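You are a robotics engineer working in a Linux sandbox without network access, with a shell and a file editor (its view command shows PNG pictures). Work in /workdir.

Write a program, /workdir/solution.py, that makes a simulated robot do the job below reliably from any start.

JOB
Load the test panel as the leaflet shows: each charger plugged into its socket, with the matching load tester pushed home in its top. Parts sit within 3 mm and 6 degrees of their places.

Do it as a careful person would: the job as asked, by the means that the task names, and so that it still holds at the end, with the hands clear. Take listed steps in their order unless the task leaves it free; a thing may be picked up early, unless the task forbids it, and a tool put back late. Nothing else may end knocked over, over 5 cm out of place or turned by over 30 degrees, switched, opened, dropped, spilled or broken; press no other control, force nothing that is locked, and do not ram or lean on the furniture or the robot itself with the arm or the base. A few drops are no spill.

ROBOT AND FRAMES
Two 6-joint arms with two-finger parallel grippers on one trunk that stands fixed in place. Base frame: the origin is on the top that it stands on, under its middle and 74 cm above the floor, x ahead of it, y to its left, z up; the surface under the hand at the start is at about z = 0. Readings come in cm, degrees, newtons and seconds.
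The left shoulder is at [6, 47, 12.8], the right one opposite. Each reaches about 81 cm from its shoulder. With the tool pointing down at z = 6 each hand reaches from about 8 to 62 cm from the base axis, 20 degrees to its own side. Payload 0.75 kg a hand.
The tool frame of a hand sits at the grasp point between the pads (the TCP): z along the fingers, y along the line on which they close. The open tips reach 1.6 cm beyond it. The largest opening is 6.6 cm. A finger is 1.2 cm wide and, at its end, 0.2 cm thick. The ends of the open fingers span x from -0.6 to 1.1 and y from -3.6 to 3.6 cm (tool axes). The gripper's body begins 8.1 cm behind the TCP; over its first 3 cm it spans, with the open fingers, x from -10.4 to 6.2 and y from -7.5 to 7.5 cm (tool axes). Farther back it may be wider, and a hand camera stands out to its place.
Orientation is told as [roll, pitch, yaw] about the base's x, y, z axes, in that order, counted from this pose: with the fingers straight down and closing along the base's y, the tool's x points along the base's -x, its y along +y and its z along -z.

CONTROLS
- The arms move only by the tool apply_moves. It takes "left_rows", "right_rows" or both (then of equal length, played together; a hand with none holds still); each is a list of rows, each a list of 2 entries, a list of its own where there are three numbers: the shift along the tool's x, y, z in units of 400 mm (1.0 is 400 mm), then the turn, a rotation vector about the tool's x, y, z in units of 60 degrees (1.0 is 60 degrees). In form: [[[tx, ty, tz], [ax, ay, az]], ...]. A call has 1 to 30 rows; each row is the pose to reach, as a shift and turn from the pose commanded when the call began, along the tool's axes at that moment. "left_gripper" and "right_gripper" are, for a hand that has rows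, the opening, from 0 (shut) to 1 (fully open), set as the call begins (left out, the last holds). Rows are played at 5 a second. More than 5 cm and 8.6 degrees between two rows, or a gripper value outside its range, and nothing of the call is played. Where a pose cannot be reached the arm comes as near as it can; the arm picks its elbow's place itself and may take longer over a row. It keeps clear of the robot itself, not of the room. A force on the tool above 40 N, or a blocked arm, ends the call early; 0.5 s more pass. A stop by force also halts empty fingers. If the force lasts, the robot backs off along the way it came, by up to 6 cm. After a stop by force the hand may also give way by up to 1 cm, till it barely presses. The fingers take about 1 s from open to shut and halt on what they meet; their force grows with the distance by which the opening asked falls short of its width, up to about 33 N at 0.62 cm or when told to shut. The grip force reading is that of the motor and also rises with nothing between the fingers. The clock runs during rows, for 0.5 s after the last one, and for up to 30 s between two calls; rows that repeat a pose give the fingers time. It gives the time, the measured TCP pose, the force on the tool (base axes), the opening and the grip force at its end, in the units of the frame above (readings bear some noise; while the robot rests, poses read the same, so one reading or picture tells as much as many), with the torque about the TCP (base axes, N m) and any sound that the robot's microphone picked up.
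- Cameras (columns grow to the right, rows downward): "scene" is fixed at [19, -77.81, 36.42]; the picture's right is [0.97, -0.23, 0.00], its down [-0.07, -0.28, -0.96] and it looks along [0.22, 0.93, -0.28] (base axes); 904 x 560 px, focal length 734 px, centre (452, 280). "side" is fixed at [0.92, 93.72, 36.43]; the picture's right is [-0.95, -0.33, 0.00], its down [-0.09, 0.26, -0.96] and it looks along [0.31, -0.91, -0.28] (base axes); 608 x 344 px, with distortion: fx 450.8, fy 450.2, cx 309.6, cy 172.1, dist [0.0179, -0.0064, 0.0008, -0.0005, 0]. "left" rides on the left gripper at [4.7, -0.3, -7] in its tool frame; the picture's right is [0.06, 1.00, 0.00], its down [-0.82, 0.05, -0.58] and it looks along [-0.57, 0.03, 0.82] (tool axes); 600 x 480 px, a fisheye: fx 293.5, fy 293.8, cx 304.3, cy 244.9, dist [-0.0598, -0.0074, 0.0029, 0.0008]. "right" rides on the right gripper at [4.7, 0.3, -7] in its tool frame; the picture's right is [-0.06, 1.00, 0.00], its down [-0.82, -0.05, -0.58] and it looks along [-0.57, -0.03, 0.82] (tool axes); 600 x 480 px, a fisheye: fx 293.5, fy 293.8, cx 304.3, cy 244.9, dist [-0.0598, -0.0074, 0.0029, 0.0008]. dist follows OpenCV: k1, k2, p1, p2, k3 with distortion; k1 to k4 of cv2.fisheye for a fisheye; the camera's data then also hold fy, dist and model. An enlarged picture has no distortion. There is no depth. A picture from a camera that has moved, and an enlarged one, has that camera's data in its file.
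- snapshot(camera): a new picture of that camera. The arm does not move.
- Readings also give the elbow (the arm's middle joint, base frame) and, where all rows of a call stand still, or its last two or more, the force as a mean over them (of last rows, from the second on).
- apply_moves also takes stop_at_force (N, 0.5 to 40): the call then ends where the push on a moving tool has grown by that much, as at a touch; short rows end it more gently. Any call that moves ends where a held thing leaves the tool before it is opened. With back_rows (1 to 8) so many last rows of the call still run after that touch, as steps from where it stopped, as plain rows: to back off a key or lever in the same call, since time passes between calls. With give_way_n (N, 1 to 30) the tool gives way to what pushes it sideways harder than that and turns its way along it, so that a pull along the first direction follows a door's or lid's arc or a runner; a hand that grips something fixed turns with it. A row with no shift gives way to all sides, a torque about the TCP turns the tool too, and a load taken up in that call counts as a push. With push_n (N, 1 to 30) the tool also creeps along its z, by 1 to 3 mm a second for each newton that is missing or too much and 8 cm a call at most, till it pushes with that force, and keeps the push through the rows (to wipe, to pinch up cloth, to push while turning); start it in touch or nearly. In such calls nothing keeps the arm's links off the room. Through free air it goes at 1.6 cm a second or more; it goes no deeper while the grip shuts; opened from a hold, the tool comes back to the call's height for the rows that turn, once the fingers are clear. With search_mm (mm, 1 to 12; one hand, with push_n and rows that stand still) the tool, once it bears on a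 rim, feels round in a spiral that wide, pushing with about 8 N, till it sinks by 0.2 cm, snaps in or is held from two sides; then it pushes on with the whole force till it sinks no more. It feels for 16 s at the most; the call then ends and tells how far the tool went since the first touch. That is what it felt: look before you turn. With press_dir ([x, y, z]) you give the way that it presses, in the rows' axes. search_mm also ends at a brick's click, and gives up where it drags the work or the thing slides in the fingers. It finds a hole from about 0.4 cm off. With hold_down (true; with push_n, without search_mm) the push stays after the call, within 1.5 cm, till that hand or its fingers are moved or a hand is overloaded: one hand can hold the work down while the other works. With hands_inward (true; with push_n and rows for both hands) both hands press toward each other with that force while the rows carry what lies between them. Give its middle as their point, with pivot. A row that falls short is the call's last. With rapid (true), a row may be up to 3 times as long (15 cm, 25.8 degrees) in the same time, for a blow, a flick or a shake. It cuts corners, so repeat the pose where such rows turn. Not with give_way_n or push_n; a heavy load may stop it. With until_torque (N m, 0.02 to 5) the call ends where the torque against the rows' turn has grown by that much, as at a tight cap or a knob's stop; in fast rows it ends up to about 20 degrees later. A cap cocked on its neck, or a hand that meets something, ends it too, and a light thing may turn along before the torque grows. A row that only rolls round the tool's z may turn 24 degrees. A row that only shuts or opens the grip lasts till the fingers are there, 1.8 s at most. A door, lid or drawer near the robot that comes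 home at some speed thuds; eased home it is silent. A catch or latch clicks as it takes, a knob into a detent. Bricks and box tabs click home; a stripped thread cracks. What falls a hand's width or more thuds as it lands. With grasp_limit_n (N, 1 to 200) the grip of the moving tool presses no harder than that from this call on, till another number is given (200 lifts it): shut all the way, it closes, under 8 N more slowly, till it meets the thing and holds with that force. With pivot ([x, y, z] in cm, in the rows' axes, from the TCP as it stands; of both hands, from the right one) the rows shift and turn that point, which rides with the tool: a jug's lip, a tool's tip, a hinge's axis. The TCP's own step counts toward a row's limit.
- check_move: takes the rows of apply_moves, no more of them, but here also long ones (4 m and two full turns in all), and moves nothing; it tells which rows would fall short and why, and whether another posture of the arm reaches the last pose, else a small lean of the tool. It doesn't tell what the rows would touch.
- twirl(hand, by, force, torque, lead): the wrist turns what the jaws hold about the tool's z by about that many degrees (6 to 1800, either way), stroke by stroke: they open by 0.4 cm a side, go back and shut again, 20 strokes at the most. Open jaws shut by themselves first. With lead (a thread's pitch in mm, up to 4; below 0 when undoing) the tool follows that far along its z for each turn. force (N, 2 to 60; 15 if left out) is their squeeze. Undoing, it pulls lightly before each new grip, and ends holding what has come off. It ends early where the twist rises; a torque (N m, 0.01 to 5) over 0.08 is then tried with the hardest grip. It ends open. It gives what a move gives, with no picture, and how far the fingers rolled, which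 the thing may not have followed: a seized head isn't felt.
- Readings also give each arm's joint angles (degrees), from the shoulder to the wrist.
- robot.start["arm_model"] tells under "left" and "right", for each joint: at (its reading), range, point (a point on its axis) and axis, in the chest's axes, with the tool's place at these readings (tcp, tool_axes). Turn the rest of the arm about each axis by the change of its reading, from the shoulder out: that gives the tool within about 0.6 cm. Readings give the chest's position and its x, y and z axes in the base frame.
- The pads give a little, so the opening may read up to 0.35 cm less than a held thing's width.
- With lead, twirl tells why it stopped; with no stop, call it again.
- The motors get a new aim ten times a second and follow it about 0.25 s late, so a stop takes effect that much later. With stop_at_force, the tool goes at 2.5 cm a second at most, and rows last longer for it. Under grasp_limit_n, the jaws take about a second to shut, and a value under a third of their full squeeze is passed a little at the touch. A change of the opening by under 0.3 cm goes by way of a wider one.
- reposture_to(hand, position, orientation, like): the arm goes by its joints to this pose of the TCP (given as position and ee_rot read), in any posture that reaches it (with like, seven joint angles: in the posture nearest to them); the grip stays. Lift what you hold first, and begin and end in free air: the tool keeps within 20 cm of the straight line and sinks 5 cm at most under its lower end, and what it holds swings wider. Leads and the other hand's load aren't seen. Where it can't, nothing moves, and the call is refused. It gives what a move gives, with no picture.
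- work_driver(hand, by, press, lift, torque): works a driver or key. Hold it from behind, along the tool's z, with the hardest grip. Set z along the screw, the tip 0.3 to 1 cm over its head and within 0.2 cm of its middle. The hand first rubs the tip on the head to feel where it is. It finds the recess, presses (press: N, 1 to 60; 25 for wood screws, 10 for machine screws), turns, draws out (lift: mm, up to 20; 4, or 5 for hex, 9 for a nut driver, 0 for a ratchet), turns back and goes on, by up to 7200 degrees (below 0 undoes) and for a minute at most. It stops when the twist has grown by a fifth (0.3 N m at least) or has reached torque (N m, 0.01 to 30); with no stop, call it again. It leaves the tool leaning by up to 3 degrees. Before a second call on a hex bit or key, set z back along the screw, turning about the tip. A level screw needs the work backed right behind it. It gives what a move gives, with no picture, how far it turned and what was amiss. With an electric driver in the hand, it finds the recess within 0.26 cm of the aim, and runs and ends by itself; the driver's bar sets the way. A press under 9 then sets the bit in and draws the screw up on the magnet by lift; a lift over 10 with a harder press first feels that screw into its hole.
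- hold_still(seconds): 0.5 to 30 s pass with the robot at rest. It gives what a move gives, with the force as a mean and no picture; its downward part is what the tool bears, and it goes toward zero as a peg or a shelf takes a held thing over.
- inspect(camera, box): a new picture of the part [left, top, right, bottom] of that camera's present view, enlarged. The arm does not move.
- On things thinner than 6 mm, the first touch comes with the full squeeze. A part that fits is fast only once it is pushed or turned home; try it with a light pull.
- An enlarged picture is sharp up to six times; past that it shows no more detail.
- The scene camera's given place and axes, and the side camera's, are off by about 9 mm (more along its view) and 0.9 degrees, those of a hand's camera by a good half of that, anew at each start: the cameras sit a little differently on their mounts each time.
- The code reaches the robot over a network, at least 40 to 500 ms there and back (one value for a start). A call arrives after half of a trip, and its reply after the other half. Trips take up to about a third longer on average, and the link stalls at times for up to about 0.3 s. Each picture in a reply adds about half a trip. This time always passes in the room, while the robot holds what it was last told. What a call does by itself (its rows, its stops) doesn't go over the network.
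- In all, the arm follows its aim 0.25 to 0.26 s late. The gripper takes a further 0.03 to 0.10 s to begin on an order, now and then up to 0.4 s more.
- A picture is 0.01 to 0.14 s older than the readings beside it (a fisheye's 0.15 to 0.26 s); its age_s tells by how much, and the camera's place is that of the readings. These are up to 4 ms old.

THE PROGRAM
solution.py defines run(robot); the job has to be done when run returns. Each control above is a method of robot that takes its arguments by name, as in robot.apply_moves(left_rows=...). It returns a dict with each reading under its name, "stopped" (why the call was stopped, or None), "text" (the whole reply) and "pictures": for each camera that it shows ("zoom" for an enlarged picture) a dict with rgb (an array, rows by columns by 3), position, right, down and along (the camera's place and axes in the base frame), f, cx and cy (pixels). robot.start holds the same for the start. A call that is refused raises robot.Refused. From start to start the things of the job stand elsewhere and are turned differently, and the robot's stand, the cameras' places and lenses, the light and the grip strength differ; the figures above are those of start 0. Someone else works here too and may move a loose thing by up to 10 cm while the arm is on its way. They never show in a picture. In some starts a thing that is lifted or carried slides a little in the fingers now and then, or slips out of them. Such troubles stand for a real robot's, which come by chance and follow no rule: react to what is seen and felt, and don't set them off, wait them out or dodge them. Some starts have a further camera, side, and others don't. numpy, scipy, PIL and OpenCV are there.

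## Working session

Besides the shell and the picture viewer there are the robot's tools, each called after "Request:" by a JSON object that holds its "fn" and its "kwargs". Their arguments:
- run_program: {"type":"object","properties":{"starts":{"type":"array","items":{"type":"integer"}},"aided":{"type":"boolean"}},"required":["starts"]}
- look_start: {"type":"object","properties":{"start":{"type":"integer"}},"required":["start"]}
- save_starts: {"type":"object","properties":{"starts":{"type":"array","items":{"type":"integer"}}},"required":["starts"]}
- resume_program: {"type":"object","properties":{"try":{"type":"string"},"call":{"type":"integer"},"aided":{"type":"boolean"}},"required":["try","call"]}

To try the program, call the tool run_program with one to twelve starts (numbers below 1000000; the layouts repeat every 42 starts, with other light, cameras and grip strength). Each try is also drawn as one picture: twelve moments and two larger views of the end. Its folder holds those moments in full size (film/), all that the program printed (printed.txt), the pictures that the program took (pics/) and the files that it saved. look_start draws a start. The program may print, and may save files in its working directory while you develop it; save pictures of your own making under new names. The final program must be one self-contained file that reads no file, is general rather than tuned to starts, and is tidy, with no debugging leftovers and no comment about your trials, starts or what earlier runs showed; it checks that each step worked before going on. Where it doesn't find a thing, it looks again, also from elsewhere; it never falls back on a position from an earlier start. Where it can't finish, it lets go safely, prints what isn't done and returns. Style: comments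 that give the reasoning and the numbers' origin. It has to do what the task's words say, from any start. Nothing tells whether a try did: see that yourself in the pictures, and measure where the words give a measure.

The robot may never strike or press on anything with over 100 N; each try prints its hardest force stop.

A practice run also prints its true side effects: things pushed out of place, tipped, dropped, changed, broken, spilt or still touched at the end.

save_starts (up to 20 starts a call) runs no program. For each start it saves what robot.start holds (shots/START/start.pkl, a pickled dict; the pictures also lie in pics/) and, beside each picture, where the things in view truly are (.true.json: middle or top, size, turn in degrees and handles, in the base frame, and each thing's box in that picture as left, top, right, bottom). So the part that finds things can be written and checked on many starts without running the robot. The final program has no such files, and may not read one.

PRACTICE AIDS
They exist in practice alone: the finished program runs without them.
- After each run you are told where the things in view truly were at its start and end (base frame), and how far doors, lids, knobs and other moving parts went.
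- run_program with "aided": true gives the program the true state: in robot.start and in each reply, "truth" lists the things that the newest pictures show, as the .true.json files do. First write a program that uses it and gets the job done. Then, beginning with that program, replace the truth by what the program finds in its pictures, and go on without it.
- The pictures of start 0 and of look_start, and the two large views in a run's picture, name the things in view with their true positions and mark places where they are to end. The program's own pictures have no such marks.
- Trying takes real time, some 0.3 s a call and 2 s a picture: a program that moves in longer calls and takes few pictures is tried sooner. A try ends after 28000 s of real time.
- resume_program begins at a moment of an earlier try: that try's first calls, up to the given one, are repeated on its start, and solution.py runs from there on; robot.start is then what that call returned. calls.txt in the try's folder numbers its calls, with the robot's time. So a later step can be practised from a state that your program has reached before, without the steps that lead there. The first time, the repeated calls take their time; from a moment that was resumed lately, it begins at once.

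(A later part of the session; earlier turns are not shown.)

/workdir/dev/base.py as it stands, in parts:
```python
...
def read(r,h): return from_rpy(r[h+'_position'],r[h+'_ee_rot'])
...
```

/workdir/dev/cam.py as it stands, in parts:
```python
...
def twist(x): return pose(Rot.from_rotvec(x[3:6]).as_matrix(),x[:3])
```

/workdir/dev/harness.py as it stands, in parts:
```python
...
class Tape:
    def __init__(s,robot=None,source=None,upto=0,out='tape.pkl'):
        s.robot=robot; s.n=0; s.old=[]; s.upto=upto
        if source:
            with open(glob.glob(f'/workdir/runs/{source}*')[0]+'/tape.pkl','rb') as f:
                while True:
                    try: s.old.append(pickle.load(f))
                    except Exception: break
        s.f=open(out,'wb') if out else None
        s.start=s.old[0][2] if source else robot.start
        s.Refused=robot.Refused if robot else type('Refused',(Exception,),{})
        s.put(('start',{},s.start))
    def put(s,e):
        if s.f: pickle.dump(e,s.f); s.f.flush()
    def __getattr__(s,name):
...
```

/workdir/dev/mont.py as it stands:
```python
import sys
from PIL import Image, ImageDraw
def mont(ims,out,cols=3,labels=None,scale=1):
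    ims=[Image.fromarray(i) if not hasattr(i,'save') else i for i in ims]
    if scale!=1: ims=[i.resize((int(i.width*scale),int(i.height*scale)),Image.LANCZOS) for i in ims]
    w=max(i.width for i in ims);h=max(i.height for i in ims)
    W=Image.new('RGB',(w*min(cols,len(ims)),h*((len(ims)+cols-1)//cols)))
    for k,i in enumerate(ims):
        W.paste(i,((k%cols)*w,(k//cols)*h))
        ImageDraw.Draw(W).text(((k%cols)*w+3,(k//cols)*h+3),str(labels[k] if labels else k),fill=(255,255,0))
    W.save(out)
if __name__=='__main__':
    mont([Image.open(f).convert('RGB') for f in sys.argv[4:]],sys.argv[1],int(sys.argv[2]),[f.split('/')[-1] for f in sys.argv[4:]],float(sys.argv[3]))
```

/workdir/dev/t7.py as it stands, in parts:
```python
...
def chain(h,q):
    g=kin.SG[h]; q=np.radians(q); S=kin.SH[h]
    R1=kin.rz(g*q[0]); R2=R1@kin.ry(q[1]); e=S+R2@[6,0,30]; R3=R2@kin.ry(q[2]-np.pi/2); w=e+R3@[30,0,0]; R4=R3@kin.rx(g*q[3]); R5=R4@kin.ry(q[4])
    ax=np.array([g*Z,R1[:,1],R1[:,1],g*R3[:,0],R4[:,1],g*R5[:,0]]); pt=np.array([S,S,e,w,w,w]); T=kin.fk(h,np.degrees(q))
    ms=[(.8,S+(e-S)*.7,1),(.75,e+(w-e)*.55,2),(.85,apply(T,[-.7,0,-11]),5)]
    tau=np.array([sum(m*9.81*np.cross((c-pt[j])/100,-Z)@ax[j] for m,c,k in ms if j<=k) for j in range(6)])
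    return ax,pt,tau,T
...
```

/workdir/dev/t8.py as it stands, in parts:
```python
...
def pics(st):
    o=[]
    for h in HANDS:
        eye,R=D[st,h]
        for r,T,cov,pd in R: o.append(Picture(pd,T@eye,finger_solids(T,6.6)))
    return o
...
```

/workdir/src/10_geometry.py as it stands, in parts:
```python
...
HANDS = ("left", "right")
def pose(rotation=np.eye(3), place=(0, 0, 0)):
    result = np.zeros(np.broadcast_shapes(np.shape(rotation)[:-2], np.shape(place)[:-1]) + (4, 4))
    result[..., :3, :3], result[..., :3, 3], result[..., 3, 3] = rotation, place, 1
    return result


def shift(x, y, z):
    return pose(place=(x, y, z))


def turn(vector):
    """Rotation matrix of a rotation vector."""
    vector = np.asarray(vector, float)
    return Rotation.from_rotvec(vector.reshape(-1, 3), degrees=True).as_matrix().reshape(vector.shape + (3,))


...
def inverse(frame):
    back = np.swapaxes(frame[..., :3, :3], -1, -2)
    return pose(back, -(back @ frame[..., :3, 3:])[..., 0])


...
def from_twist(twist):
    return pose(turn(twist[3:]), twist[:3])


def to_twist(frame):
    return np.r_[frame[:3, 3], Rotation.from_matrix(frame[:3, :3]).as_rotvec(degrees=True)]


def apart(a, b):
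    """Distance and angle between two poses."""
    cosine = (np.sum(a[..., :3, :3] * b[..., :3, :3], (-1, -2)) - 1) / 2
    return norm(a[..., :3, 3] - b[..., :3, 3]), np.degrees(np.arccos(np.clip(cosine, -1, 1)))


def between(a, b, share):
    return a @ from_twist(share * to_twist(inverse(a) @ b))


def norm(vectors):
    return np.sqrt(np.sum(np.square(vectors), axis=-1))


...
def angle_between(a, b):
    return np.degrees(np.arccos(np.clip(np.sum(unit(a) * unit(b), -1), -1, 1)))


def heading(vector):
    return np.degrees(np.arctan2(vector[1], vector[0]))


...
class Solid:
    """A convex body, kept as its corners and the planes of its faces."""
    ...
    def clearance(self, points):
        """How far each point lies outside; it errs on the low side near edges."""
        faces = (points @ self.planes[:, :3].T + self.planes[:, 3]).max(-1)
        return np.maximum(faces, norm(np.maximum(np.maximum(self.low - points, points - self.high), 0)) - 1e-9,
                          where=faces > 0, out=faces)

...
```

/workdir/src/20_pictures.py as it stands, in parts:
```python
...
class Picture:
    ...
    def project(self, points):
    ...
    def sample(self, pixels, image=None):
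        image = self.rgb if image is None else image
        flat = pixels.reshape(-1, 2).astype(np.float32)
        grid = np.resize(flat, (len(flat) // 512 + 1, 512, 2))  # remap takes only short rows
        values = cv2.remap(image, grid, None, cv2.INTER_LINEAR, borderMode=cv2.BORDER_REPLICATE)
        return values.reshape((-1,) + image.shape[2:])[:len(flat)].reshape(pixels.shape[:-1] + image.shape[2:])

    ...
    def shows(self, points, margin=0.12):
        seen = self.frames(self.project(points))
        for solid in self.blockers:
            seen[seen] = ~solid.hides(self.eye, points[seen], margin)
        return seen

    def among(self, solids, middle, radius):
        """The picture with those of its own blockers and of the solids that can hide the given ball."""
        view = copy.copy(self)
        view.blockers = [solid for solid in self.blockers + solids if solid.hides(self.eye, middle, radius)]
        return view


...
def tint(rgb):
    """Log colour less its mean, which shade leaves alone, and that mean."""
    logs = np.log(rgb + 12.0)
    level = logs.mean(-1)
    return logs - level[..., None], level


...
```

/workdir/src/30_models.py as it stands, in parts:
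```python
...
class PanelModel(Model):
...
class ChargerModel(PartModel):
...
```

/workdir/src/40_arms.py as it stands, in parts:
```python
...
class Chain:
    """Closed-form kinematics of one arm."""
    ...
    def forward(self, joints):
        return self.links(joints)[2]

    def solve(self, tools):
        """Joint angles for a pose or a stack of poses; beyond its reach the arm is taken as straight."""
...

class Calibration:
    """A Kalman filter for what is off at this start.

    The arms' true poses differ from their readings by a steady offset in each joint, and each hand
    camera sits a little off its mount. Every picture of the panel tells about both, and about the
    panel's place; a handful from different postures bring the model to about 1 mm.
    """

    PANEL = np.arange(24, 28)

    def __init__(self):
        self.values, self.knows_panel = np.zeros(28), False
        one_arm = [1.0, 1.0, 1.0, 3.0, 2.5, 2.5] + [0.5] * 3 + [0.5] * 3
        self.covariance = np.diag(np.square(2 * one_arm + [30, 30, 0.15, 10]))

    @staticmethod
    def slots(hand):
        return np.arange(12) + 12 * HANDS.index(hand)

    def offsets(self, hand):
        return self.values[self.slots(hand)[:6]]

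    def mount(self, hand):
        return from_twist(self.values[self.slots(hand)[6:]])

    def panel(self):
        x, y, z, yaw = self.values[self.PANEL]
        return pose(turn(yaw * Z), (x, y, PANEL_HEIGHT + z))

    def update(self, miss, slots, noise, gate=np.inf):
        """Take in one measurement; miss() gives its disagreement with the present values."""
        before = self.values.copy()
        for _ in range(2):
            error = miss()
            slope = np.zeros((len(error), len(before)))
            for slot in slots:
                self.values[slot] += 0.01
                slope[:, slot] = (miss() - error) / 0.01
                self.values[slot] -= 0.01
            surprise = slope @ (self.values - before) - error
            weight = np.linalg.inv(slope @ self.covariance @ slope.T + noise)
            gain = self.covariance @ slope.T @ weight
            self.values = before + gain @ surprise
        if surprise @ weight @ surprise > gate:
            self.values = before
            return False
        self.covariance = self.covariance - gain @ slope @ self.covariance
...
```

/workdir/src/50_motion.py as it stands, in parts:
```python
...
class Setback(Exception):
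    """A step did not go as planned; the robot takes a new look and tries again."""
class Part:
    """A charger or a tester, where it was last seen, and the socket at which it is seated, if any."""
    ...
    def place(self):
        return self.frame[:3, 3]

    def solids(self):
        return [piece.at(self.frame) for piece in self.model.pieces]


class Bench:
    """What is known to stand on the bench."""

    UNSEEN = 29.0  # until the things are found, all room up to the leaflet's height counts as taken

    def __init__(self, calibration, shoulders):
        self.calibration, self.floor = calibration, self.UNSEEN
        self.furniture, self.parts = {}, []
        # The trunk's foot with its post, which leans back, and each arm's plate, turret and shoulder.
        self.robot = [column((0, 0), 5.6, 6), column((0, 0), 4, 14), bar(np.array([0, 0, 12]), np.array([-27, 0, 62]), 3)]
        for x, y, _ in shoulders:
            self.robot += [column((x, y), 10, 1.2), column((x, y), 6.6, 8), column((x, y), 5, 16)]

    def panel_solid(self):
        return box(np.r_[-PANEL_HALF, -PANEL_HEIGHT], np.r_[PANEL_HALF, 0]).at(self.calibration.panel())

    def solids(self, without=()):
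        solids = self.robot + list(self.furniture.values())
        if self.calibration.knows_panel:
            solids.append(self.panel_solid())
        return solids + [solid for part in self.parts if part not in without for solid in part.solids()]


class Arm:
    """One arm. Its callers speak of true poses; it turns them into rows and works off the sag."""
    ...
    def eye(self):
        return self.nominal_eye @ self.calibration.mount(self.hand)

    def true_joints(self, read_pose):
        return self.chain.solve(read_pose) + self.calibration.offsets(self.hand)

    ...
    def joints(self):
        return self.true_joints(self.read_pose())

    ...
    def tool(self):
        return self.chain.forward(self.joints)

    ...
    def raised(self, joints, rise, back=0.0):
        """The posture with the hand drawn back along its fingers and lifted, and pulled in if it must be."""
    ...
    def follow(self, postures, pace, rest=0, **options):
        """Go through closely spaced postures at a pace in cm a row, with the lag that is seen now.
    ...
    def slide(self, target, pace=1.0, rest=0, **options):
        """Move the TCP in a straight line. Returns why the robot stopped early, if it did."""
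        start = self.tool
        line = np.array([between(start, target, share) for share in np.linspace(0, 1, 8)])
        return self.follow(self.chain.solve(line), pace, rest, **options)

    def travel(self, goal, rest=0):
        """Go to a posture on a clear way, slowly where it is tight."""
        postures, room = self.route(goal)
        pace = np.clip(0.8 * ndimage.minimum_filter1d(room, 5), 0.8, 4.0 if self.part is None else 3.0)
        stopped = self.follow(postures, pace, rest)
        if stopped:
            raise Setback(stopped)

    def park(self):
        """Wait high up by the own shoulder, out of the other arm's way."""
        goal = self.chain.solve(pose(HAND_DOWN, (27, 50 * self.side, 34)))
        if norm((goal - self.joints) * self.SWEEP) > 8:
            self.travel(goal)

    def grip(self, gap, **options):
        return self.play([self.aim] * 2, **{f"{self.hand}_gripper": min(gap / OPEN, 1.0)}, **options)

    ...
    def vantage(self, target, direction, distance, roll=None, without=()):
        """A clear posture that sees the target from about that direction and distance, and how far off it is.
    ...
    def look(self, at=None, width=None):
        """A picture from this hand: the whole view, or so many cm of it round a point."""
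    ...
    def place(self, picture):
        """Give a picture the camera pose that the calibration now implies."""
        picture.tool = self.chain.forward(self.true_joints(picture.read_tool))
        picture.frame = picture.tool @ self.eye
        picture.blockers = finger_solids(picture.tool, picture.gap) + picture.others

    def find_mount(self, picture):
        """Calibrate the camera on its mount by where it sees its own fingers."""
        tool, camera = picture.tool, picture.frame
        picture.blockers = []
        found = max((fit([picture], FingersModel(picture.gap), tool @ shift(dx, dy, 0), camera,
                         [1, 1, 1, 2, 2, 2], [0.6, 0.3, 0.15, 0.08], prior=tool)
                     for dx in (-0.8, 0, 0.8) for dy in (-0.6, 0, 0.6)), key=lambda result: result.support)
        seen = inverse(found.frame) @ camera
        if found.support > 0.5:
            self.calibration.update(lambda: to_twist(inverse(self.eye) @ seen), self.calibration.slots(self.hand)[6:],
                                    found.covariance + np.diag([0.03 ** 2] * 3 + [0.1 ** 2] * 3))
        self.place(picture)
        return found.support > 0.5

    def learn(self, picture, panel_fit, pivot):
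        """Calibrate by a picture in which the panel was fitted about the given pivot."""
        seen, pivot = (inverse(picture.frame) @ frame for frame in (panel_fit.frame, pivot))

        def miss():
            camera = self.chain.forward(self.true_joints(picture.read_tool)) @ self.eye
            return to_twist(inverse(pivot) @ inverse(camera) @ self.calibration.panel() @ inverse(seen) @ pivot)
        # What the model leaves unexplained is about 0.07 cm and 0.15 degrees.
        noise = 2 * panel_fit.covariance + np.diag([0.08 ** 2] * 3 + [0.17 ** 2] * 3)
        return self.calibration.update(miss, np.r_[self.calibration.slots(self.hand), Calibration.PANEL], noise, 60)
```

View /tmp/m.png

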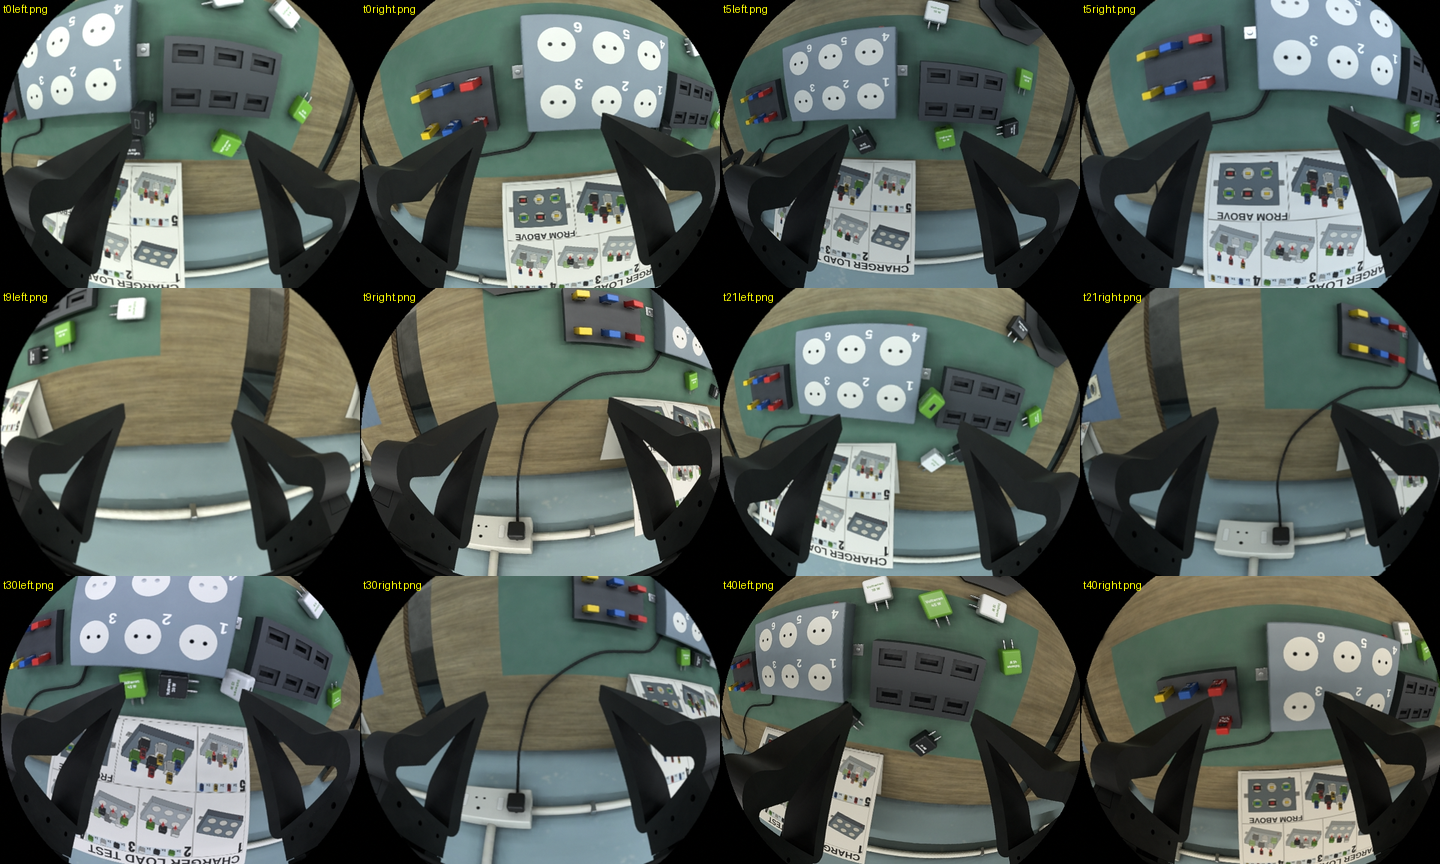

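```bash
cd /workdir; python3 - <<'E'
s=open('/workdir/src/50_motion.py').read()
s=s.replace('''        self.furniture, self.parts = {}, []
''','''        self.furniture, self.parts = {"wall": box((58, -150, 0), (99, 150, 150))}, []
''')
s=s.replace('''    UNSEEN = 29.0  # until the things are found, all room up to the leaflet's height counts as taken
''','''    # Until the things are found, all room counts as taken up to the leaflet's height, and from a little
    # beyond where the hands start.
    UNSEEN = 27.0
''')
open('/workdir/src/50_motion.py','w').write(s)
E
cat > src/60_finding.py <<'E'


# ---------------------------------------------------------------- finding things in pictures

BENCH_LOW, BENCH_HIGH = np.array([-8.0, -60.0]), np.array([72.0, 68.0])  # what the arms can reach of it


def level_grid(low, high, height, cell):
    xs, ys = (np.arange(a, b, cell) for a, b in zip(low, high))
    return np.stack(np.meshgrid(xs, ys, [height], indexing="ij"), -1)[:, :, 0]


def lay_on(picture, points):
    """The picture's colours at an array of points, and whether it shows each."""
    return picture.sample(picture.project(points)), picture.shows(points.reshape(-1, 3)).reshape(points.shape[:-1])


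def peaks(scores, count, spacing):
    """Indices of the highest local maxima."""
    tops = np.argwhere(scores == ndimage.maximum_filter(scores, spacing))
    found = []
    for top in tops[np.argsort(-scores[tuple(tops.T)])]:
        if all(np.any(np.abs(top - other) > np.divide(spacing, 2)) for other in found):
            found.append(top)
        if len(found) == count:
            break
    return [tuple(top) for top in found]


def guess_panel(picture):
    """Likely poses of the panel: where six discs, brighter than all their surroundings, make its pattern."""
    cell = 0.5
    grid = level_grid(BENCH_LOW, BENCH_HIGH, PANEL_HEIGHT, cell)
    colours, seen = lay_on(picture, grid)
    level = ndimage.uniform_filter(tint(colours)[1], 2)
    around = np.max([np.roll(level, np.rint(3.6 * way[:2] / cell).astype(int), (0, 1))
                     for way in spin(Z, np.arange(0, 360, 45))[:, :3, 0]], 0)
    disc = ndimage.maximum_filter(np.clip(ndimage.uniform_filter(level, 7) - around, 0, 0.2) * seen, 3)
    yaws = np.arange(-40, 41, 4)
    scores = np.stack([sum(np.roll(disc, -np.rint(socket[:2] / cell).astype(int), (0, 1))
                           for socket in apply(spin(Z, yaw), SOCKETS)) for yaw in yaws], -1)
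    scores = ndimage.gaussian_filter(scores, 1)
    return [pose(turn(yaws[k] * Z), grid[i, j]) for i, j, k in peaks(scores, 3, (12, 12, 41))]
E
cat > src/70_looking.py <<'E'


# ---------------------------------------------------------------- looking round

def direction(azimuth, elevation):
    return turn(azimuth * Z) @ turn(-elevation * Y) @ X


class Scout:
    """Takes the hand cameras to good places and keeps the bench's model up to date."""

    def __init__(self, arms, bench):
        self.arms, self.bench, self.calibration = arms, bench, bench.calibration
        self.pictures = []  # the wide views of the survey

    def go_to_see(self, target, way, distance, arms=None, **wishes):
        """Bring the better placed camera to where it sees the target. Returns that arm, if there is one."""
        options = []
        for arm in arms or self.arms:
            posture, miss = arm.vantage(target, way, distance, **wishes)
            if posture is not None:
                options.append((miss + norm(target - arm.chain.shoulder) / 30, arm.hand, arm, posture))
        if not options:
            return None
        _, _, arm, posture = min(options)
        arm.other.park()
        arm.travel(posture, rest=3)  # the rest lets the arm and the late picture come to a stand
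        return arm

    def sight_panel(self, picture):
        """Fit the panel in a picture and calibrate by it. Tells whether that was possible."""
        calibration, pivot = self.calibration, pose(place=picture.tool[:3, 3])
        expected = calibration.panel()
        view = picture.among(self.bench.solids(), expected[:3, 3], 18)
        view.blockers = [solid for solid in view.blockers if solid.clearance(apply(expected, [-Z]))[0] > 0]
        found = Fit(expected)
        if calibration.knows_panel:
            found = fit([view], PanelModel(), expected, pivot, [1, 1, 1, 2, 2, 2], [0.8, 0.4, 0.2, 0.1])
        if found.support < 0.72 and self.bench.floor > 0:
            spread = [3, 3, 3, 5, 5, 5]
            rough = max((fit([picture], PanelModel(False), guess, pivot, spread, [1.5, 1, 0.5])
                         for guess in guess_panel(picture)), key=lambda result: result.support * result.count)
            found = fit([picture], PanelModel(), rough.frame, pivot, spread, [0.4, 0.2, 0.1])
        if found.support < 0.65 or found.count < (120 if calibration.knows_panel else 380):
            return False
        if not calibration.knows_panel:
            calibration.values[Calibration.PANEL] = *found.frame[:2, 3], 0, heading(found.frame[:3, 0])
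            calibration.knows_panel = True
        learnt = picture.arm.learn(picture, found, pivot)
        picture.arm.place(picture)
        return learnt

    def wide_view(self, target, way, distance, arms=None, **wishes):
        """Add a view to the survey. Tells whether it also served to calibrate the arm."""
        arm = self.go_to_see(target, way, distance, arms, **wishes)
        if arm is None:
            return False
        self.pictures.append(arm.look())
        return self.sight_panel(self.pictures[-1])

    def calibrate(self):
        """Find the panel and learn from it how each arm and camera is off."""
        for arm in self.arms:
            if not arm.find_mount(arm.picture(arm.robot.start["pictures"][arm.hand])):
                arm.grip(OPEN)
                arm.find_mount(arm.look())
            stopped = arm.slide(arm.chain.forward(arm.raised(arm.joints, max(34 - arm.tool[2, 3], 1))), 3.0)
            if stopped:
                raise Setback(stopped)
        for arm in self.arms:
            for x, y in ((27, 0), (30, 18), (18, 8), (42, 5), (30, -15)):
                if not self.calibration.knows_panel:
                    self.wide_view(np.array([x, y * arm.side, 5]), direction(90 * arm.side, 65), 42, [arm])
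            if not self.calibration.knows_panel:
                continue
            # Views from differing sides and with the wrist rolled far both ways tell the joints' offsets apart.
            views = ((90, 55, 0), (140, 50, 100), (60, 60, -80), (110, 80, -130), (170, 50, 30),
                     (100, 45, 130), (70, 70, 60), (130, 65, -40))
            good = 0
            for azimuth, elevation, roll in views:
                if good < 5:
                    good += self.wide_view(self.calibration.panel()[:3, 3], direction(azimuth * arm.side, elevation),
                                           38, [arm], roll=roll)
            if good < 3:
                raise Setback(f"the {arm.hand} camera does not make out the panel")
        if not self.calibration.knows_panel:
            raise Setback("the panel is not to be seen")

    def sweep(self, slant=0):
        """Wide views from above that cover the bench from several sides."""
        for x, y in ((14, -25), (42, -25), (46, 0), (48, 22), (46, 46), (28, 50), (18, 32), (12, 12)):
            self.wide_view(np.array([x, y, 0.0]), direction(60 * slant + 4 * y, 88 - 12 * slant), 42)
        for picture in self.pictures:
            picture.arm.place(picture)
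E
cat > dev/exp.py <<'E'
# helpers for the aided experiments
from harness import Tape
def rig(robot):
    cal=Calibration(); senses=dict(robot.start); bench=Bench(cal,[Chain(robot.start,h).shoulder for h in HANDS])
    arms=[Arm(robot,h,bench,senses) for h in HANDS]; arms[0].other,arms[1].other=arms[1],arms[0]
    return cal,bench,arms,Scout(arms,bench)
E
cat > solution.py <<'E'
exec(open('/workdir/dev/load.py').read()); exec(open('/workdir/dev/exp.py').read())
def run(robot):
    robot=Tape(robot); cal,bench,arms,scout=rig(robot); t0=time.process_time()
    old=Arm.learn
    def learn(a,p,f,pv):
        g=cal.panel(); ok=old(a,p,f,pv); print(a.hand,a.joints.round(),p.eye.round(),round(f.support,2),f.count,to_twist(inverse(pv)@f.frame@inverse(g)@pv),ok); return ok
    Arm.learn=learn
    scout.calibrate(); print(robot.n,arms[0].senses['time_s']); scout.sweep(); print(robot.n,arms[0].senses['time_s'],time.process_time()-t0)
    print(cal.values[:24].reshape(2,12),cal.values[24:])
    L=arms[0]; arms[1].park(); L.travel(L.chain.solve(pose(HAND_DOWN,(30,20,34))))
    for y,z,t in ((0,9,45),(0,9,25),(0,14,45),(6,9,45),(10,9,45),(0,9,0),(8,3,0),(12,3,0)):
        Ts=[L.chain.forward(L.chain.solve(pose(turn(-t*Y)@HAND_DOWN,(x,y,z)))) for x in np.arange(27,-2,-1.)]
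        tw=[to_twist(inverse(L.aim)@T) for T in Ts]
        print(y,z,t,robot.check_move(left_rows=[[(w[:3]/40).tolist(),(w[3:]/60).tolist()] for w in tw])['text'][:260])
    print('.'*3000)
E
```

```text
(no output)
```

Request:
{"fn": "run_program", "kwargs": {"starts": [9,6], "aided": true}}

```text
start 9: the program ran to its end; ended at 88 s after 52 calls; force stops 0; side effects: none; picture: runs/015_start9/film.png
truly, at the start (base frame, cm): white fast charger middle [9.8, 12.8, 1.4], turned -96.0 degrees; yellow load tester middle [25.6, -35.8, 3.8], turned -90.0 degrees; black fast charger middle [35.2, 17.0, 1.4], turned -10.0 degrees; red load tester middle [25.6, -25.2, 3.8], turned -90.0 degrees; green fast charger middle [33.6, 25.9, 1.4], turned -89.0 degrees; blue load tester middle [25.6, -30.5, 3.8], turned -90.0 degrees; green fast charger middle [34.1, -0.9, 1.4], turned -68.0 degrees; blue load tester middle [18.4, -30.5, 3.8], turned -90.0 degrees; white fast charger middle [30.5, 39.7, 1.4], turned 175.0 degrees; yellow load tester middle [18.4, -35.8, 3.8], turned -90.0 degrees; black fast charger middle [12.9, 33.5, 2.2], turned -80.0 degrees; red load tester middle [18.4, -25.2, 3.8], turned -90.0 degrees
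truly, at the end (base frame, cm): white fast charger middle [9.8, 12.8, 1.4], turned -96.0 degrees; yellow load tester middle [25.6, -35.8, 3.8], turned -90.0 degrees; black fast charger middle [35.2, 17.0, 1.4], turned -10.0 degrees; red load tester middle [25.6, -25.2, 3.8], turned -90.0 degrees; green fast charger middle [33.6, 25.9, 1.4], turned -89.0 degrees; blue load tester middle [25.6, -30.5, 3.8], turned -90.0 degrees; green fast charger middle [34.1, -0.9, 1.4], turned -68.0 degrees; blue load tester middle [18.4, -30.5, 3.8], turned -90.0 degrees; white fast charger middle [30.5, 39.7, 1.4], turned 175.0 degrees; yellow load tester middle [18.4, -35.8, 3.8], turned -90.0 degrees; black fast charger middle [12.9, 33.5, 2.2], turned -80.0 degrees; red load tester middle [18.4, -25.2, 3.8], turned -90.0 degrees; leaflet middle [50.5, -6.8, 13.3], turned -92.0 degrees
.....................................................................................................................................................................................................................................................................................................................................................................................................................................................................................................................................................................................................................................................................................................................................................................................................................................................................................................................................................................................................................................................................................................................................................................................................................................................................................................................................................................................................................................................................................................................................................................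..............................................................................................................................................................................................................................................................................................................................................................................................................................................................................................................................................................................................................................................................................................................................................................................................................................................................................................................................................................................................................................

start 6: the program ran to its end; ended at 91 s after 50 calls; force stops 0; side effects: none; picture: runs/015_start6/film.png
truly, at the start (base frame, cm): white fast charger middle [34.8, 33.7, 1.4], turned -134.0 degrees; yellow load tester middle [40.6, -45.8, 3.8], turned -90.0 degrees; black fast charger middle [46.5, 14.0, 1.4], turned 19.0 degrees; red load tester middle [40.6, -35.2, 3.8], turned -90.0 degrees; green fast charger middle [49.0, 4.9, 1.4], turned -89.0 degrees; blue load tester middle [40.6, -40.5, 3.8], turned -90.0 degrees; green fast charger middle [13.2, -6.6, 1.4], turned -30.0 degrees; blue load tester middle [33.4, -40.5, 3.8], turned -90.0 degrees; white fast charger middle [16.6, 18.6, 1.4], turned -36.0 degrees; yellow load tester middle [33.4, -45.8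, 3.8], turned -90.0 degrees; black fast charger middle [25.2, 11.0, 1.4], turned -31.0 degrees; red load tester middle [33.4, -35.2, 3.8], turned -90.0 degrees; leaflet middle [63.4, -8.3, 13.3], turned -83.0 degrees
truly, at the end (base frame, cm): white fast charger middle [34.8, 33.7, 1.4], turned -134.0 degrees; yellow load tester middle [40.6, -45.8, 3.8], turned -90.0 degrees; black fast charger middle [46.5, 14.0, 1.4], turned 19.0 degrees; red load tester middle [40.6, -35.2, 3.8], turned -90.0 degrees; green fast charger middle [49.0, 4.9, 1.4], turned -89.0 degrees; blue load tester middle [40.6, -40.5, 3.8], turned -90.0 degrees; green fast charger middle [13.2, -6.6, 1.4], turned -30.0 degrees; blue load tester middle [33.4, -40.5, 3.8], turned -90.0 degrees; white fast charger middle [16.6, 18.6, 1.4], turned -36.0 degrees; yellow load tester middle [33.4, -45.8, 3.8], turned -90.0 degrees; black fast charger middle [25.2, 11.0, 1.4], turned -31.0 degrees; red load tester middle [33.4, -35.2, 3.8], turned -90.0 degrees
....................................................................................................................................................................................................................................................................................................................................................................................................................................................................................................................................................................................................................................................................................................................................................................................................................................................................................................................................................................................................................................................................................................................................................................................................................................................................................................................................................................................................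...............................................................................................................................................................................................................................................................................................................................................................................................................................................................................................................................................................................................................................................................................................................................................................................................................................................................................................................................................................................................................................................................................................................................................................................................
```

```bash
cd /workdir; head -n -1 runs/015_start9/printed.txt | cut -c1-330; head -22 runs/015_start6/printed.txt | tail -10| cut -c1-200; python3 dev/mont.py /tmp/m.png 6 0.42 $(ls runs/015_start9/pics/*.png | grep -v "/000_")
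```

```text
left [38.  3. 69. 27. 96. 59.] [27. 18. 43.] 0.82 480 [ 2.19  0.79  0.58 -1.55  4.41  0.06] True
left [ 58.  -9.  88.  18.  73. -11.] [20. 18. 36.] 0.82 464 [ 0.27 -0.2  -0.25 -0.48  1.02 -0.15] True
left [108. -15.  86. -23.  88. 101.] [-3. 16. 41.] 0.83 480 [ 0.32  0.12 -0.28  0.89 -0.83  0.26] True
left [ 57.  12.  55.  14. 101. -72.] [30. 14. 39.] 0.8 480 [-0.1  -0.19  0.1   0.16  0.23 -0.04] True
left [  84.   15.   51.  -15.  101. -115.] [18.  3. 42.] 0.82 480 [-0.14  0.07 -0.14 -0.05 -0.15 -0.05] True
left [ 92.  16.  53. -17. 104.  20.] [ 6.  8. 38.] 0.83 480 [-0.03 -0.04 -0.01  0.12 -0.24 -0.03] True
right [ 34. -16.  81.  31. 108.   3.] [ 20. -31.  44.] 0.83 480 [-3.12 -0.59 -0.32 -0.77 -1.39 -2.56] True
right [ 89. -12.  88.  -9.  86.  79.] [  3. -16.  38.] 0.84 478 [-0.25  0.04  0.17  0.43 -0.96 -0.05] True
right [ 53.  -3.  78.  14.  97. -78.] [ 28. -21.  38.] 0.84 480 [-0.32 -0.14 -0.19  0.22  0.55  0.26] True
right [  82.   -7.   81.  -11.   88. -145.] [16. -9. 42.] 0.84 480 [ 0.14  0.08  0.03 -0.33  0.46  0.02] True
right [ 88.  15.  47. -10. 116.  39.] [  6. -10.  41.] 0.84 480 [-0.02  0.04 -0.04  0.14 -0.01 -0.01] True
26 53.8
right [ 86. -16.  87. -11. 116. -56.] [ 14. -26.  42.] 0.84 191 [-0.15 -0.07  0.02  0.17  0.03 -0.1 ] True
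right [  37.    2.   67.  -10.  102. -133.] [ 41. -27.  43.] 0.84 264 [ 0.13 -0.03  0.04 -0.07  0.19  0.02] True
left [ 43.  22.  48.  14.  79. 148.] [42.  5. 41.] 0.82 288 [ 0.11  0.07  0.03 -0.11  0.19  0.12] True
left [ 26.  16.  51.   6. 101. 160.] [49. 23. 41.] 0.69 480 [ 0.26  0.27  0.02 -0.27  0.22 -0.01] True
left [ 27. -30.  98.  13. 113.  75.] [17. 33. 42.] 0.81 139 [-0.25  0.18 -0.01  0.05 -0.31 -0.09] True
left [ 66.  -7.  79.  13. 102. 112.] [13. 13. 42.] 0.81 480 [-0.27  0.05  0.14  0.28 -0.36  0.15] True
43 86.0 7.252796087
[[ 2.55  0.04 -0.29 -5.37 -2.67 -1.08  0.26 -0.05 -0.56  0.21  0.17 -0.24]
 [-1.11  0.04  0.04  1.92  0.11  0.04 -0.44  0.26 -0.39 -0.12 -0.64 -0.62]] [18.4  -4.    0.11 -0.75]
0 9 45 left hand would fall short: row 14, 15, 16, 17, 18, 19, 20, 21, 22, 23, 24, 25, 26, 27, 28, 29 (row 14: the arm would meet the robot's body; short by 0.8 cm and 0.0 degrees; no clear posture reaches the last pose from here)
0 9 25 left hand would fall short: row 19, 20, 21, 22, 23, 24, 25, 26, 27, 28, 29 (row 19: the arm would meet the robot's body; short by 0.8 cm and 0.0 degrees; no clear posture reaches the last pose from here)
0 14 45 left hand would fall short: row 16, 17, 18, 19, 20, 21, 22, 23, 24, 25, 26, 27, 28, 29 (row 16: the arm would meet the robot's body; short by 1.2 cm and 0.0 degrees; no clear posture reaches the last pose from here; it does with the tool turned by [-15.0, -21.
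6 9 45 left hand would fall short: row 20, 21, 22, 23, 24, 25, 26, 27, 28, 29 (row 20: the arm would meet the robot's body; short by 0.8 cm and 0.0 degrees; no clear posture reaches the last pose from here)
10 9 45 every row is in reach
0 9 0 left hand would fall short: row 23, 24, 25, 26, 27, 28, 29 (row 23: the arm would meet the robot's body; short by 0.6 cm and 0.0 degrees; no clear posture reaches the last pose from here)
8 3 0 left hand would fall short: row 23, 24, 25, 26, 27, 28, 29 (row 23: the arm would meet the robot's body; short by 0.7 cm and 0.0 degrees; no clear posture reaches the last pose from here)
12 3 0 every row is in reach
right [ 79. -11.  83.  -6. 118. -32.] [ 14. -26.  42.] 0.84 320 [-0.09 -0.1  -0.11  0.17 -0.12  0.04] True
right [  56.   27.   39.  -20.   86. -143.] [42. -5. 42.] 0.83 418 [0.06 0.04 0.   0.07 0.12 0.05] True
left [ 28.  15.  47.   6. 104. 163.] [47. 22. 43.] 0.84 369 [ 0.2   0.24 -0.21 -0.24  0.32 -0.1 ] True
left [ 27. -30.  94.  15. 116.  76.] [17. 33. 42.] 0.83 140 [ 0.05  0.05 -0.05  0.19 -0.03  0.09] True
left [ 68.  -7.  76.  14. 104. 115.] [12. 13. 42.] 0.86 480 [ 0.02 -0.13  0.03  0.11  0.05  0.02] True
41 88.1 8.482026112
[[ 0.44  0.25  0.12 -1.01 -0.75 -2.56  0.21 -0.39  0.6  -0.47 -0.33  0.4 ]
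 [ 1.43  0.38 -0.39 -4.29  0.53 -0.75 -0.24  0.57 -0.76 -0.29 -0.37 -0.12]] [ 32.97 -14.11   0.01  -0.22]
0 9 45 left hand would fall short: row 14, 15, 16, 17, 18, 19, 20, 21, 22, 23, 24, 25, 26, 27, 28, 29 (row 14: the arm would meet the robot's body; short by 0.5 cm and 0.0 degrees; no clear posture re
0 9 25 left hand would fall short: row 19, 20, 21, 22, 23, 24, 25, 26, 27, 28, 29 (row 19: the arm would meet the robot's body; short by 0.5 cm and 0.0 degrees; no clear posture reaches the last pose 
```

View /tmp/m.png

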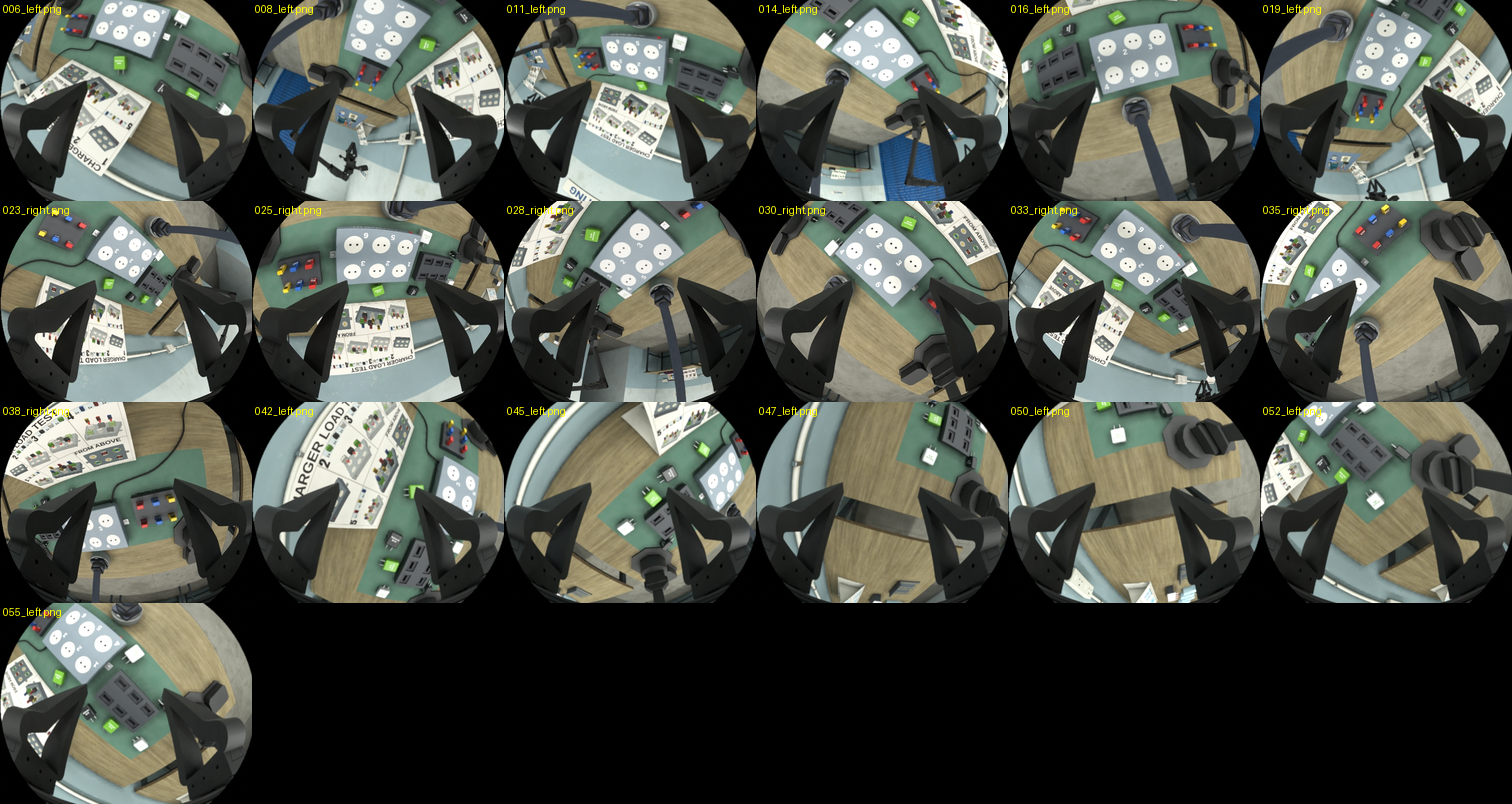

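```bash
cd /workdir; python3 - <<'E'
s=open('src/10_geometry.py').read()
s=s.replace('''    return pose(turn(twist[3:]), twist[:3])''','''    return pose(turn(twist[..., 3:]), twist[..., :3])''')
s=s.replace('''    return np.r_[frame[:3, 3], Rotation.from_matrix(frame[:3, :3]).as_rotvec(degrees=True)]''','''    return np.concatenate([frame[..., :3, 3], Rotation.from_matrix(frame[..., :3, :3]).as_rotvec(degrees=True)], -1)''')
s=s.replace("return a @ from_twist(share * to_twist(inverse(a) @ b))","return a @ from_twist(np.multiply.outer(share, to_twist(inverse(a) @ b)))")
open('src/10_geometry.py','w').write(s)
s=open('src/40_arms.py').read()
s=s[:s.index('class Calibration')]+'''class Calibration:
    """A least-squares estimate of what is off at this start.

    The arms' true poses differ from their readings by a steady offset in each joint, and each hand
    camera sits a little off its mount. Every picture of the panel tells about both, and about the
    panel's place; a handful from different postures bring the model to about 1 mm.
    """

    # For each arm six joint offsets and its camera's twist, then the panel's x, y, z and yaw.
    SPREAD = np.array(2 * ([1.5, 1.0, 1.0, 3.0, 2.5, 2.5] + [0.5] * 6) + [100, 100, 0.1, 30])

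    def __init__(self):
        self.values, self.knows_panel = np.zeros(len(self.SPREAD)), False
        self.sightings, self.misfit = [], 0.0

    def offsets(self, hand):
        return self.values[..., 12 * HANDS.index(hand):][..., :6]

    def mount(self, hand):
        return from_twist(self.values[..., 12 * HANDS.index(hand):][..., 6:12])

    def panel(self):
        return pose(turn(self.values[..., 27:] * Z), self.values[..., 24:27] + PANEL_HEIGHT * Z)

    def add(self, miss, noise):
        """Take in a sighting, unless it is at odds with the rest; miss() is its disagreement with the values."""
        sightings = self.sightings + [(miss, np.linalg.inv(np.linalg.cholesky(noise)))]
        before = values = self.values
        for _ in range(3):
            self.values = values + 0.01 * np.eye(len(values) + 1, len(values), -1)  # as they are, and each one nudged
            errors = np.hstack([self.values / self.SPREAD] + [miss() @ scale.T for miss, scale in sightings])
            values = values - np.linalg.lstsq((errors[1:] - errors[0]).T / 0.01, errors[0], rcond=None)[0]
        misfit = errors[0] @ errors[0]
        if misfit > self.misfit + 60:  # ten times what six good numbers add
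            self.values = before
            return False
        self.values, self.sightings, self.misfit = values, sightings, misfit
        return True
'''
open('src/40_arms.py','w').write(s)
s=open('src/50_motion.py').read()
s=s.replace('''            self.calibration.update(lambda: to_twist(inverse(self.eye) @ seen), self.calibration.slots(self.hand)[6:],
                                    found.covariance + np.diag([0.03 ** 2] * 3 + [0.1 ** 2] * 3))''','''            self.calibration.add(lambda: to_twist(inverse(self.eye) @ seen),
                                 found.covariance + np.diag([0.03 ** 2] * 3 + [0.1 ** 2] * 3))''')
s=s.replace("return self.calibration.update(miss, np.r_[self.calibration.slots(self.hand), Calibration.PANEL], noise, 60)","return self.calibration.add(miss, noise)")
s=s.replace('''        start = self.tool
        line = np.array([between(start, target, share) for share in np.linspace(0, 1, 8)])
        return self.follow(self.chain.solve(line), pace, rest, **options)''','''        line = between(self.tool, target, np.linspace(0, 1, 8))
        return self.follow(self.chain.solve(line), pace, rest, **options)''')
s=s.replace('''        seen, pivot = (inverse(picture.frame) @ frame for frame in (panel_fit.frame, pivot))

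        def miss():
            camera = self.chain.forward(self.true_joints(picture.read_tool)) @ self.eye''','''        seen, pivot = (inverse(picture.frame) @ frame for frame in (panel_fit.frame, pivot))
        read = self.chain.solve(picture.read_tool)

        def miss():
            camera = self.chain.forward(read + self.calibration.offsets(self.hand)) @ self.eye''')
open('src/50_motion.py','w').write(s)
s=open('src/70_looking.py').read()
s=s.replace("calibration.values[Calibration.PANEL] =","calibration.values[-4:] =")
open('src/70_looking.py','w').write(s)
E
cat >> dev/exp.py <<'E'
def replay_pictures(name,upto=10**9,learn=True):
    """all hand pictures of a try, with the calibration redone"""
    robot=Tape(None,name,out=None); cal,bench,arms,scout=rig(robot); senses=arms[0].senses; pics=[]; hands=dict(zip(HANDS,arms))
    for a in arms: a.find_mount(a.picture(robot.start['pictures'][a.hand]))
    for i,(n,kw,r) in enumerate(robot.old[1:upto],1):
        if isinstance(r,str): continue
        if n in ('snapshot','inspect'):
            if kw['camera'] not in HANDS: continue
            p=hands[kw['camera']].picture(list(r['pictures'].values())[0]); p.call=i; pics.append(p)
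            if n=='snapshot':
                scout.pictures.append(p)
                if learn: scout.sight_panel(p)
        elif n!='check_move': senses.update(r)
    for p in pics: p.arm.place(p)
    return cal,bench,arms,scout,pics,robot
E
cat > dev/t14.py <<'E'
exec(open('/workdir/dev/load.py').read()); exec(open('/workdir/dev/exp.py').read())
for name in sys.argv[1:]:
    t=time.time(); cal,bench,arms,scout,pics,robot=replay_pictures(name); print(name,time.time()-t,cal.misfit,len(cal.sightings)); print(cal.values[:24].reshape(2,12),cal.values[24:])
    E=np.array([m() for m,s in cal.sightings[2:]]); print(E.std(0),np.abs(E).max(0))
E
python3 dev/t14.py 015_start9 015_start6 011_start49
```

```text
015_start9 3.3608598709106445 54.4613206839898 19
[[ 2.58  0.09 -0.3  -5.4  -2.71 -1.09  0.26 -0.05 -0.55  0.2   0.19 -0.23]
 [-1.12  0.06  0.07  1.93  0.08  0.06 -0.44  0.26 -0.38 -0.12 -0.63 -0.62]] [18.4  -4.    0.07 -0.77]
[0.15 0.09 0.07 0.15 0.24 0.07] [0.3  0.19 0.17 0.33 0.46 0.14]
015_start6 2.6358861923217773 48.66290488861097 18
[[ 0.45  0.24  0.13 -1.01 -0.74 -2.56  0.21 -0.39  0.6  -0.47 -0.33  0.4 ]
 [ 1.45  0.37 -0.39 -4.3   0.53 -0.73 -0.24  0.57 -0.76 -0.29 -0.36 -0.12]] [ 32.96 -14.1    0.    -0.21]
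[0.11 0.12 0.07 0.2  0.17 0.07] [0.33 0.22 0.19 0.38 0.38 0.11]
011_start49 1.181506872177124 44.19310699769916 12
[[ 1.65  0.57 -0.32 -4.78 -1.2   4.95 -0.7  -0.36  0.1  -0.74  0.14 -0.05]
 [ 0.57  0.61 -0.33 -1.85 -1.18 -0.74 -0.44  0.01  0.   -0.12 -0.4  -0.67]] [23.27  6.08 -0.    0.07]
[0.04 0.05 0.05 0.1  0.08 0.06] [0.07 0.11 0.1  0.2  0.15 0.16]
```

```bash
cd /workdir; cat >> dev/exp.py <<'E'
def all_truth(entries):
    th=[]
    for n,kw,r in entries:
        for t in (r.get('truth') or []) if isinstance(r,dict) else []:
            if not any(t['name']==u['name'] and norm(np.subtract(t['centre'],u['centre']))<1.5 for u in th): th.append(t)
    return th
def quiet():
    f=open('log.txt','w')
    def p(*a):
        import builtins; builtins.print(*a,file=f,flush=True)
    globals()['print']=p
E
sed -i 's/        if s.f: pickle.dump(e,s.f); s.f.flush()/        if s.f: pickle.dump(e,s.f); s.f.flush()\n        s.seen.append((e[0],e[1],{"truth":e[2].get("truth")} if isinstance(e[2],dict) else e[2]))/; s/s.robot=robot; s.n=0;/s.robot=robot; s.seen=[]; s.n=0;/' dev/harness.py
cat > solution.py <<'E'
exec(open('/workdir/dev/load.py').read()); exec(open('/workdir/dev/exp.py').read())
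def run(robot):
    quiet(); robot=Tape(robot); cal,bench,arms,scout=rig(robot)
    scout.calibrate(); scout.sweep(); print('survey',robot.n,arms[0].senses['time_s'],cal.values[24:],cal.misfit)
    th=all_truth(robot.seen); P=cal.panel(); lf=[t for t in th if t['name']=='leaflet'][0]; F=shift(*lf['centre'][:2],0)@spin(Z,lf['yaw']+90)
    bench.furniture={'tray':box((-6.5,-10,-5),(6.5,10,-1.8)).at(P@shift(4,27.5,0)),'rack':box((-5.7,-8,-5),(5.7,8,1.8)).at(P@shift(4,-26.5,0)),
       'leaflet':Solid([(x,y,z) for y in (-21,21) for x,z in ((-9.7,0),(3,26.6),(9.7,26.6),(9.7,0))]).at(F),'wall':box((11,-150,0),(50,150,150)).at(shift(F[0,3],0,0))}
    ch=[t for t in th if 'charger' in t['name']]; bench.floor=0
    for t in ch:
        p=Part(ChargerModel('white'),shift(*t['centre'])); bench.parts.append(p); t['part']=p
    c=apply(F,(-6.5,-12,7.5)); a=scout.go_to_see(c+F[:3,:3]@(-2,0,1),F[:3,:3]@direction(180,42),27)
    if a: print('leaflet',robot.n); a.look(); a.look(c,22)
    for t in sorted(ch,key=lambda t:t['centre'][1]):
        c=np.array(t['centre']); side=1 if c[1]>-3 else -1; az=heading(np.array([6,47*side,0])-c)
        for way in (direction(az,85),direction(az+50,50),direction(az-50,50)):
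            try: a=scout.go_to_see(c,way,24,without=[t['part']])
            except Setback as e: print('setback',e); continue
            if a: p=a.look(c,15); print('charger',robot.n,c,a.hand,round(float(angle_between(p.eye-c,way))),norm(p.eye-c).round())
            else: print('none')
    c=apply(P,(4,-26.5,2.2))
    for way in (direction(200,55),direction(-70,60)):
        a=scout.go_to_see(c,way,26)
        if a: a.look(c,22); scout.sight_panel(a.look())
    print('end',arms[0].senses['time_s'],time.process_time())
E
```

```text
(no output)
```

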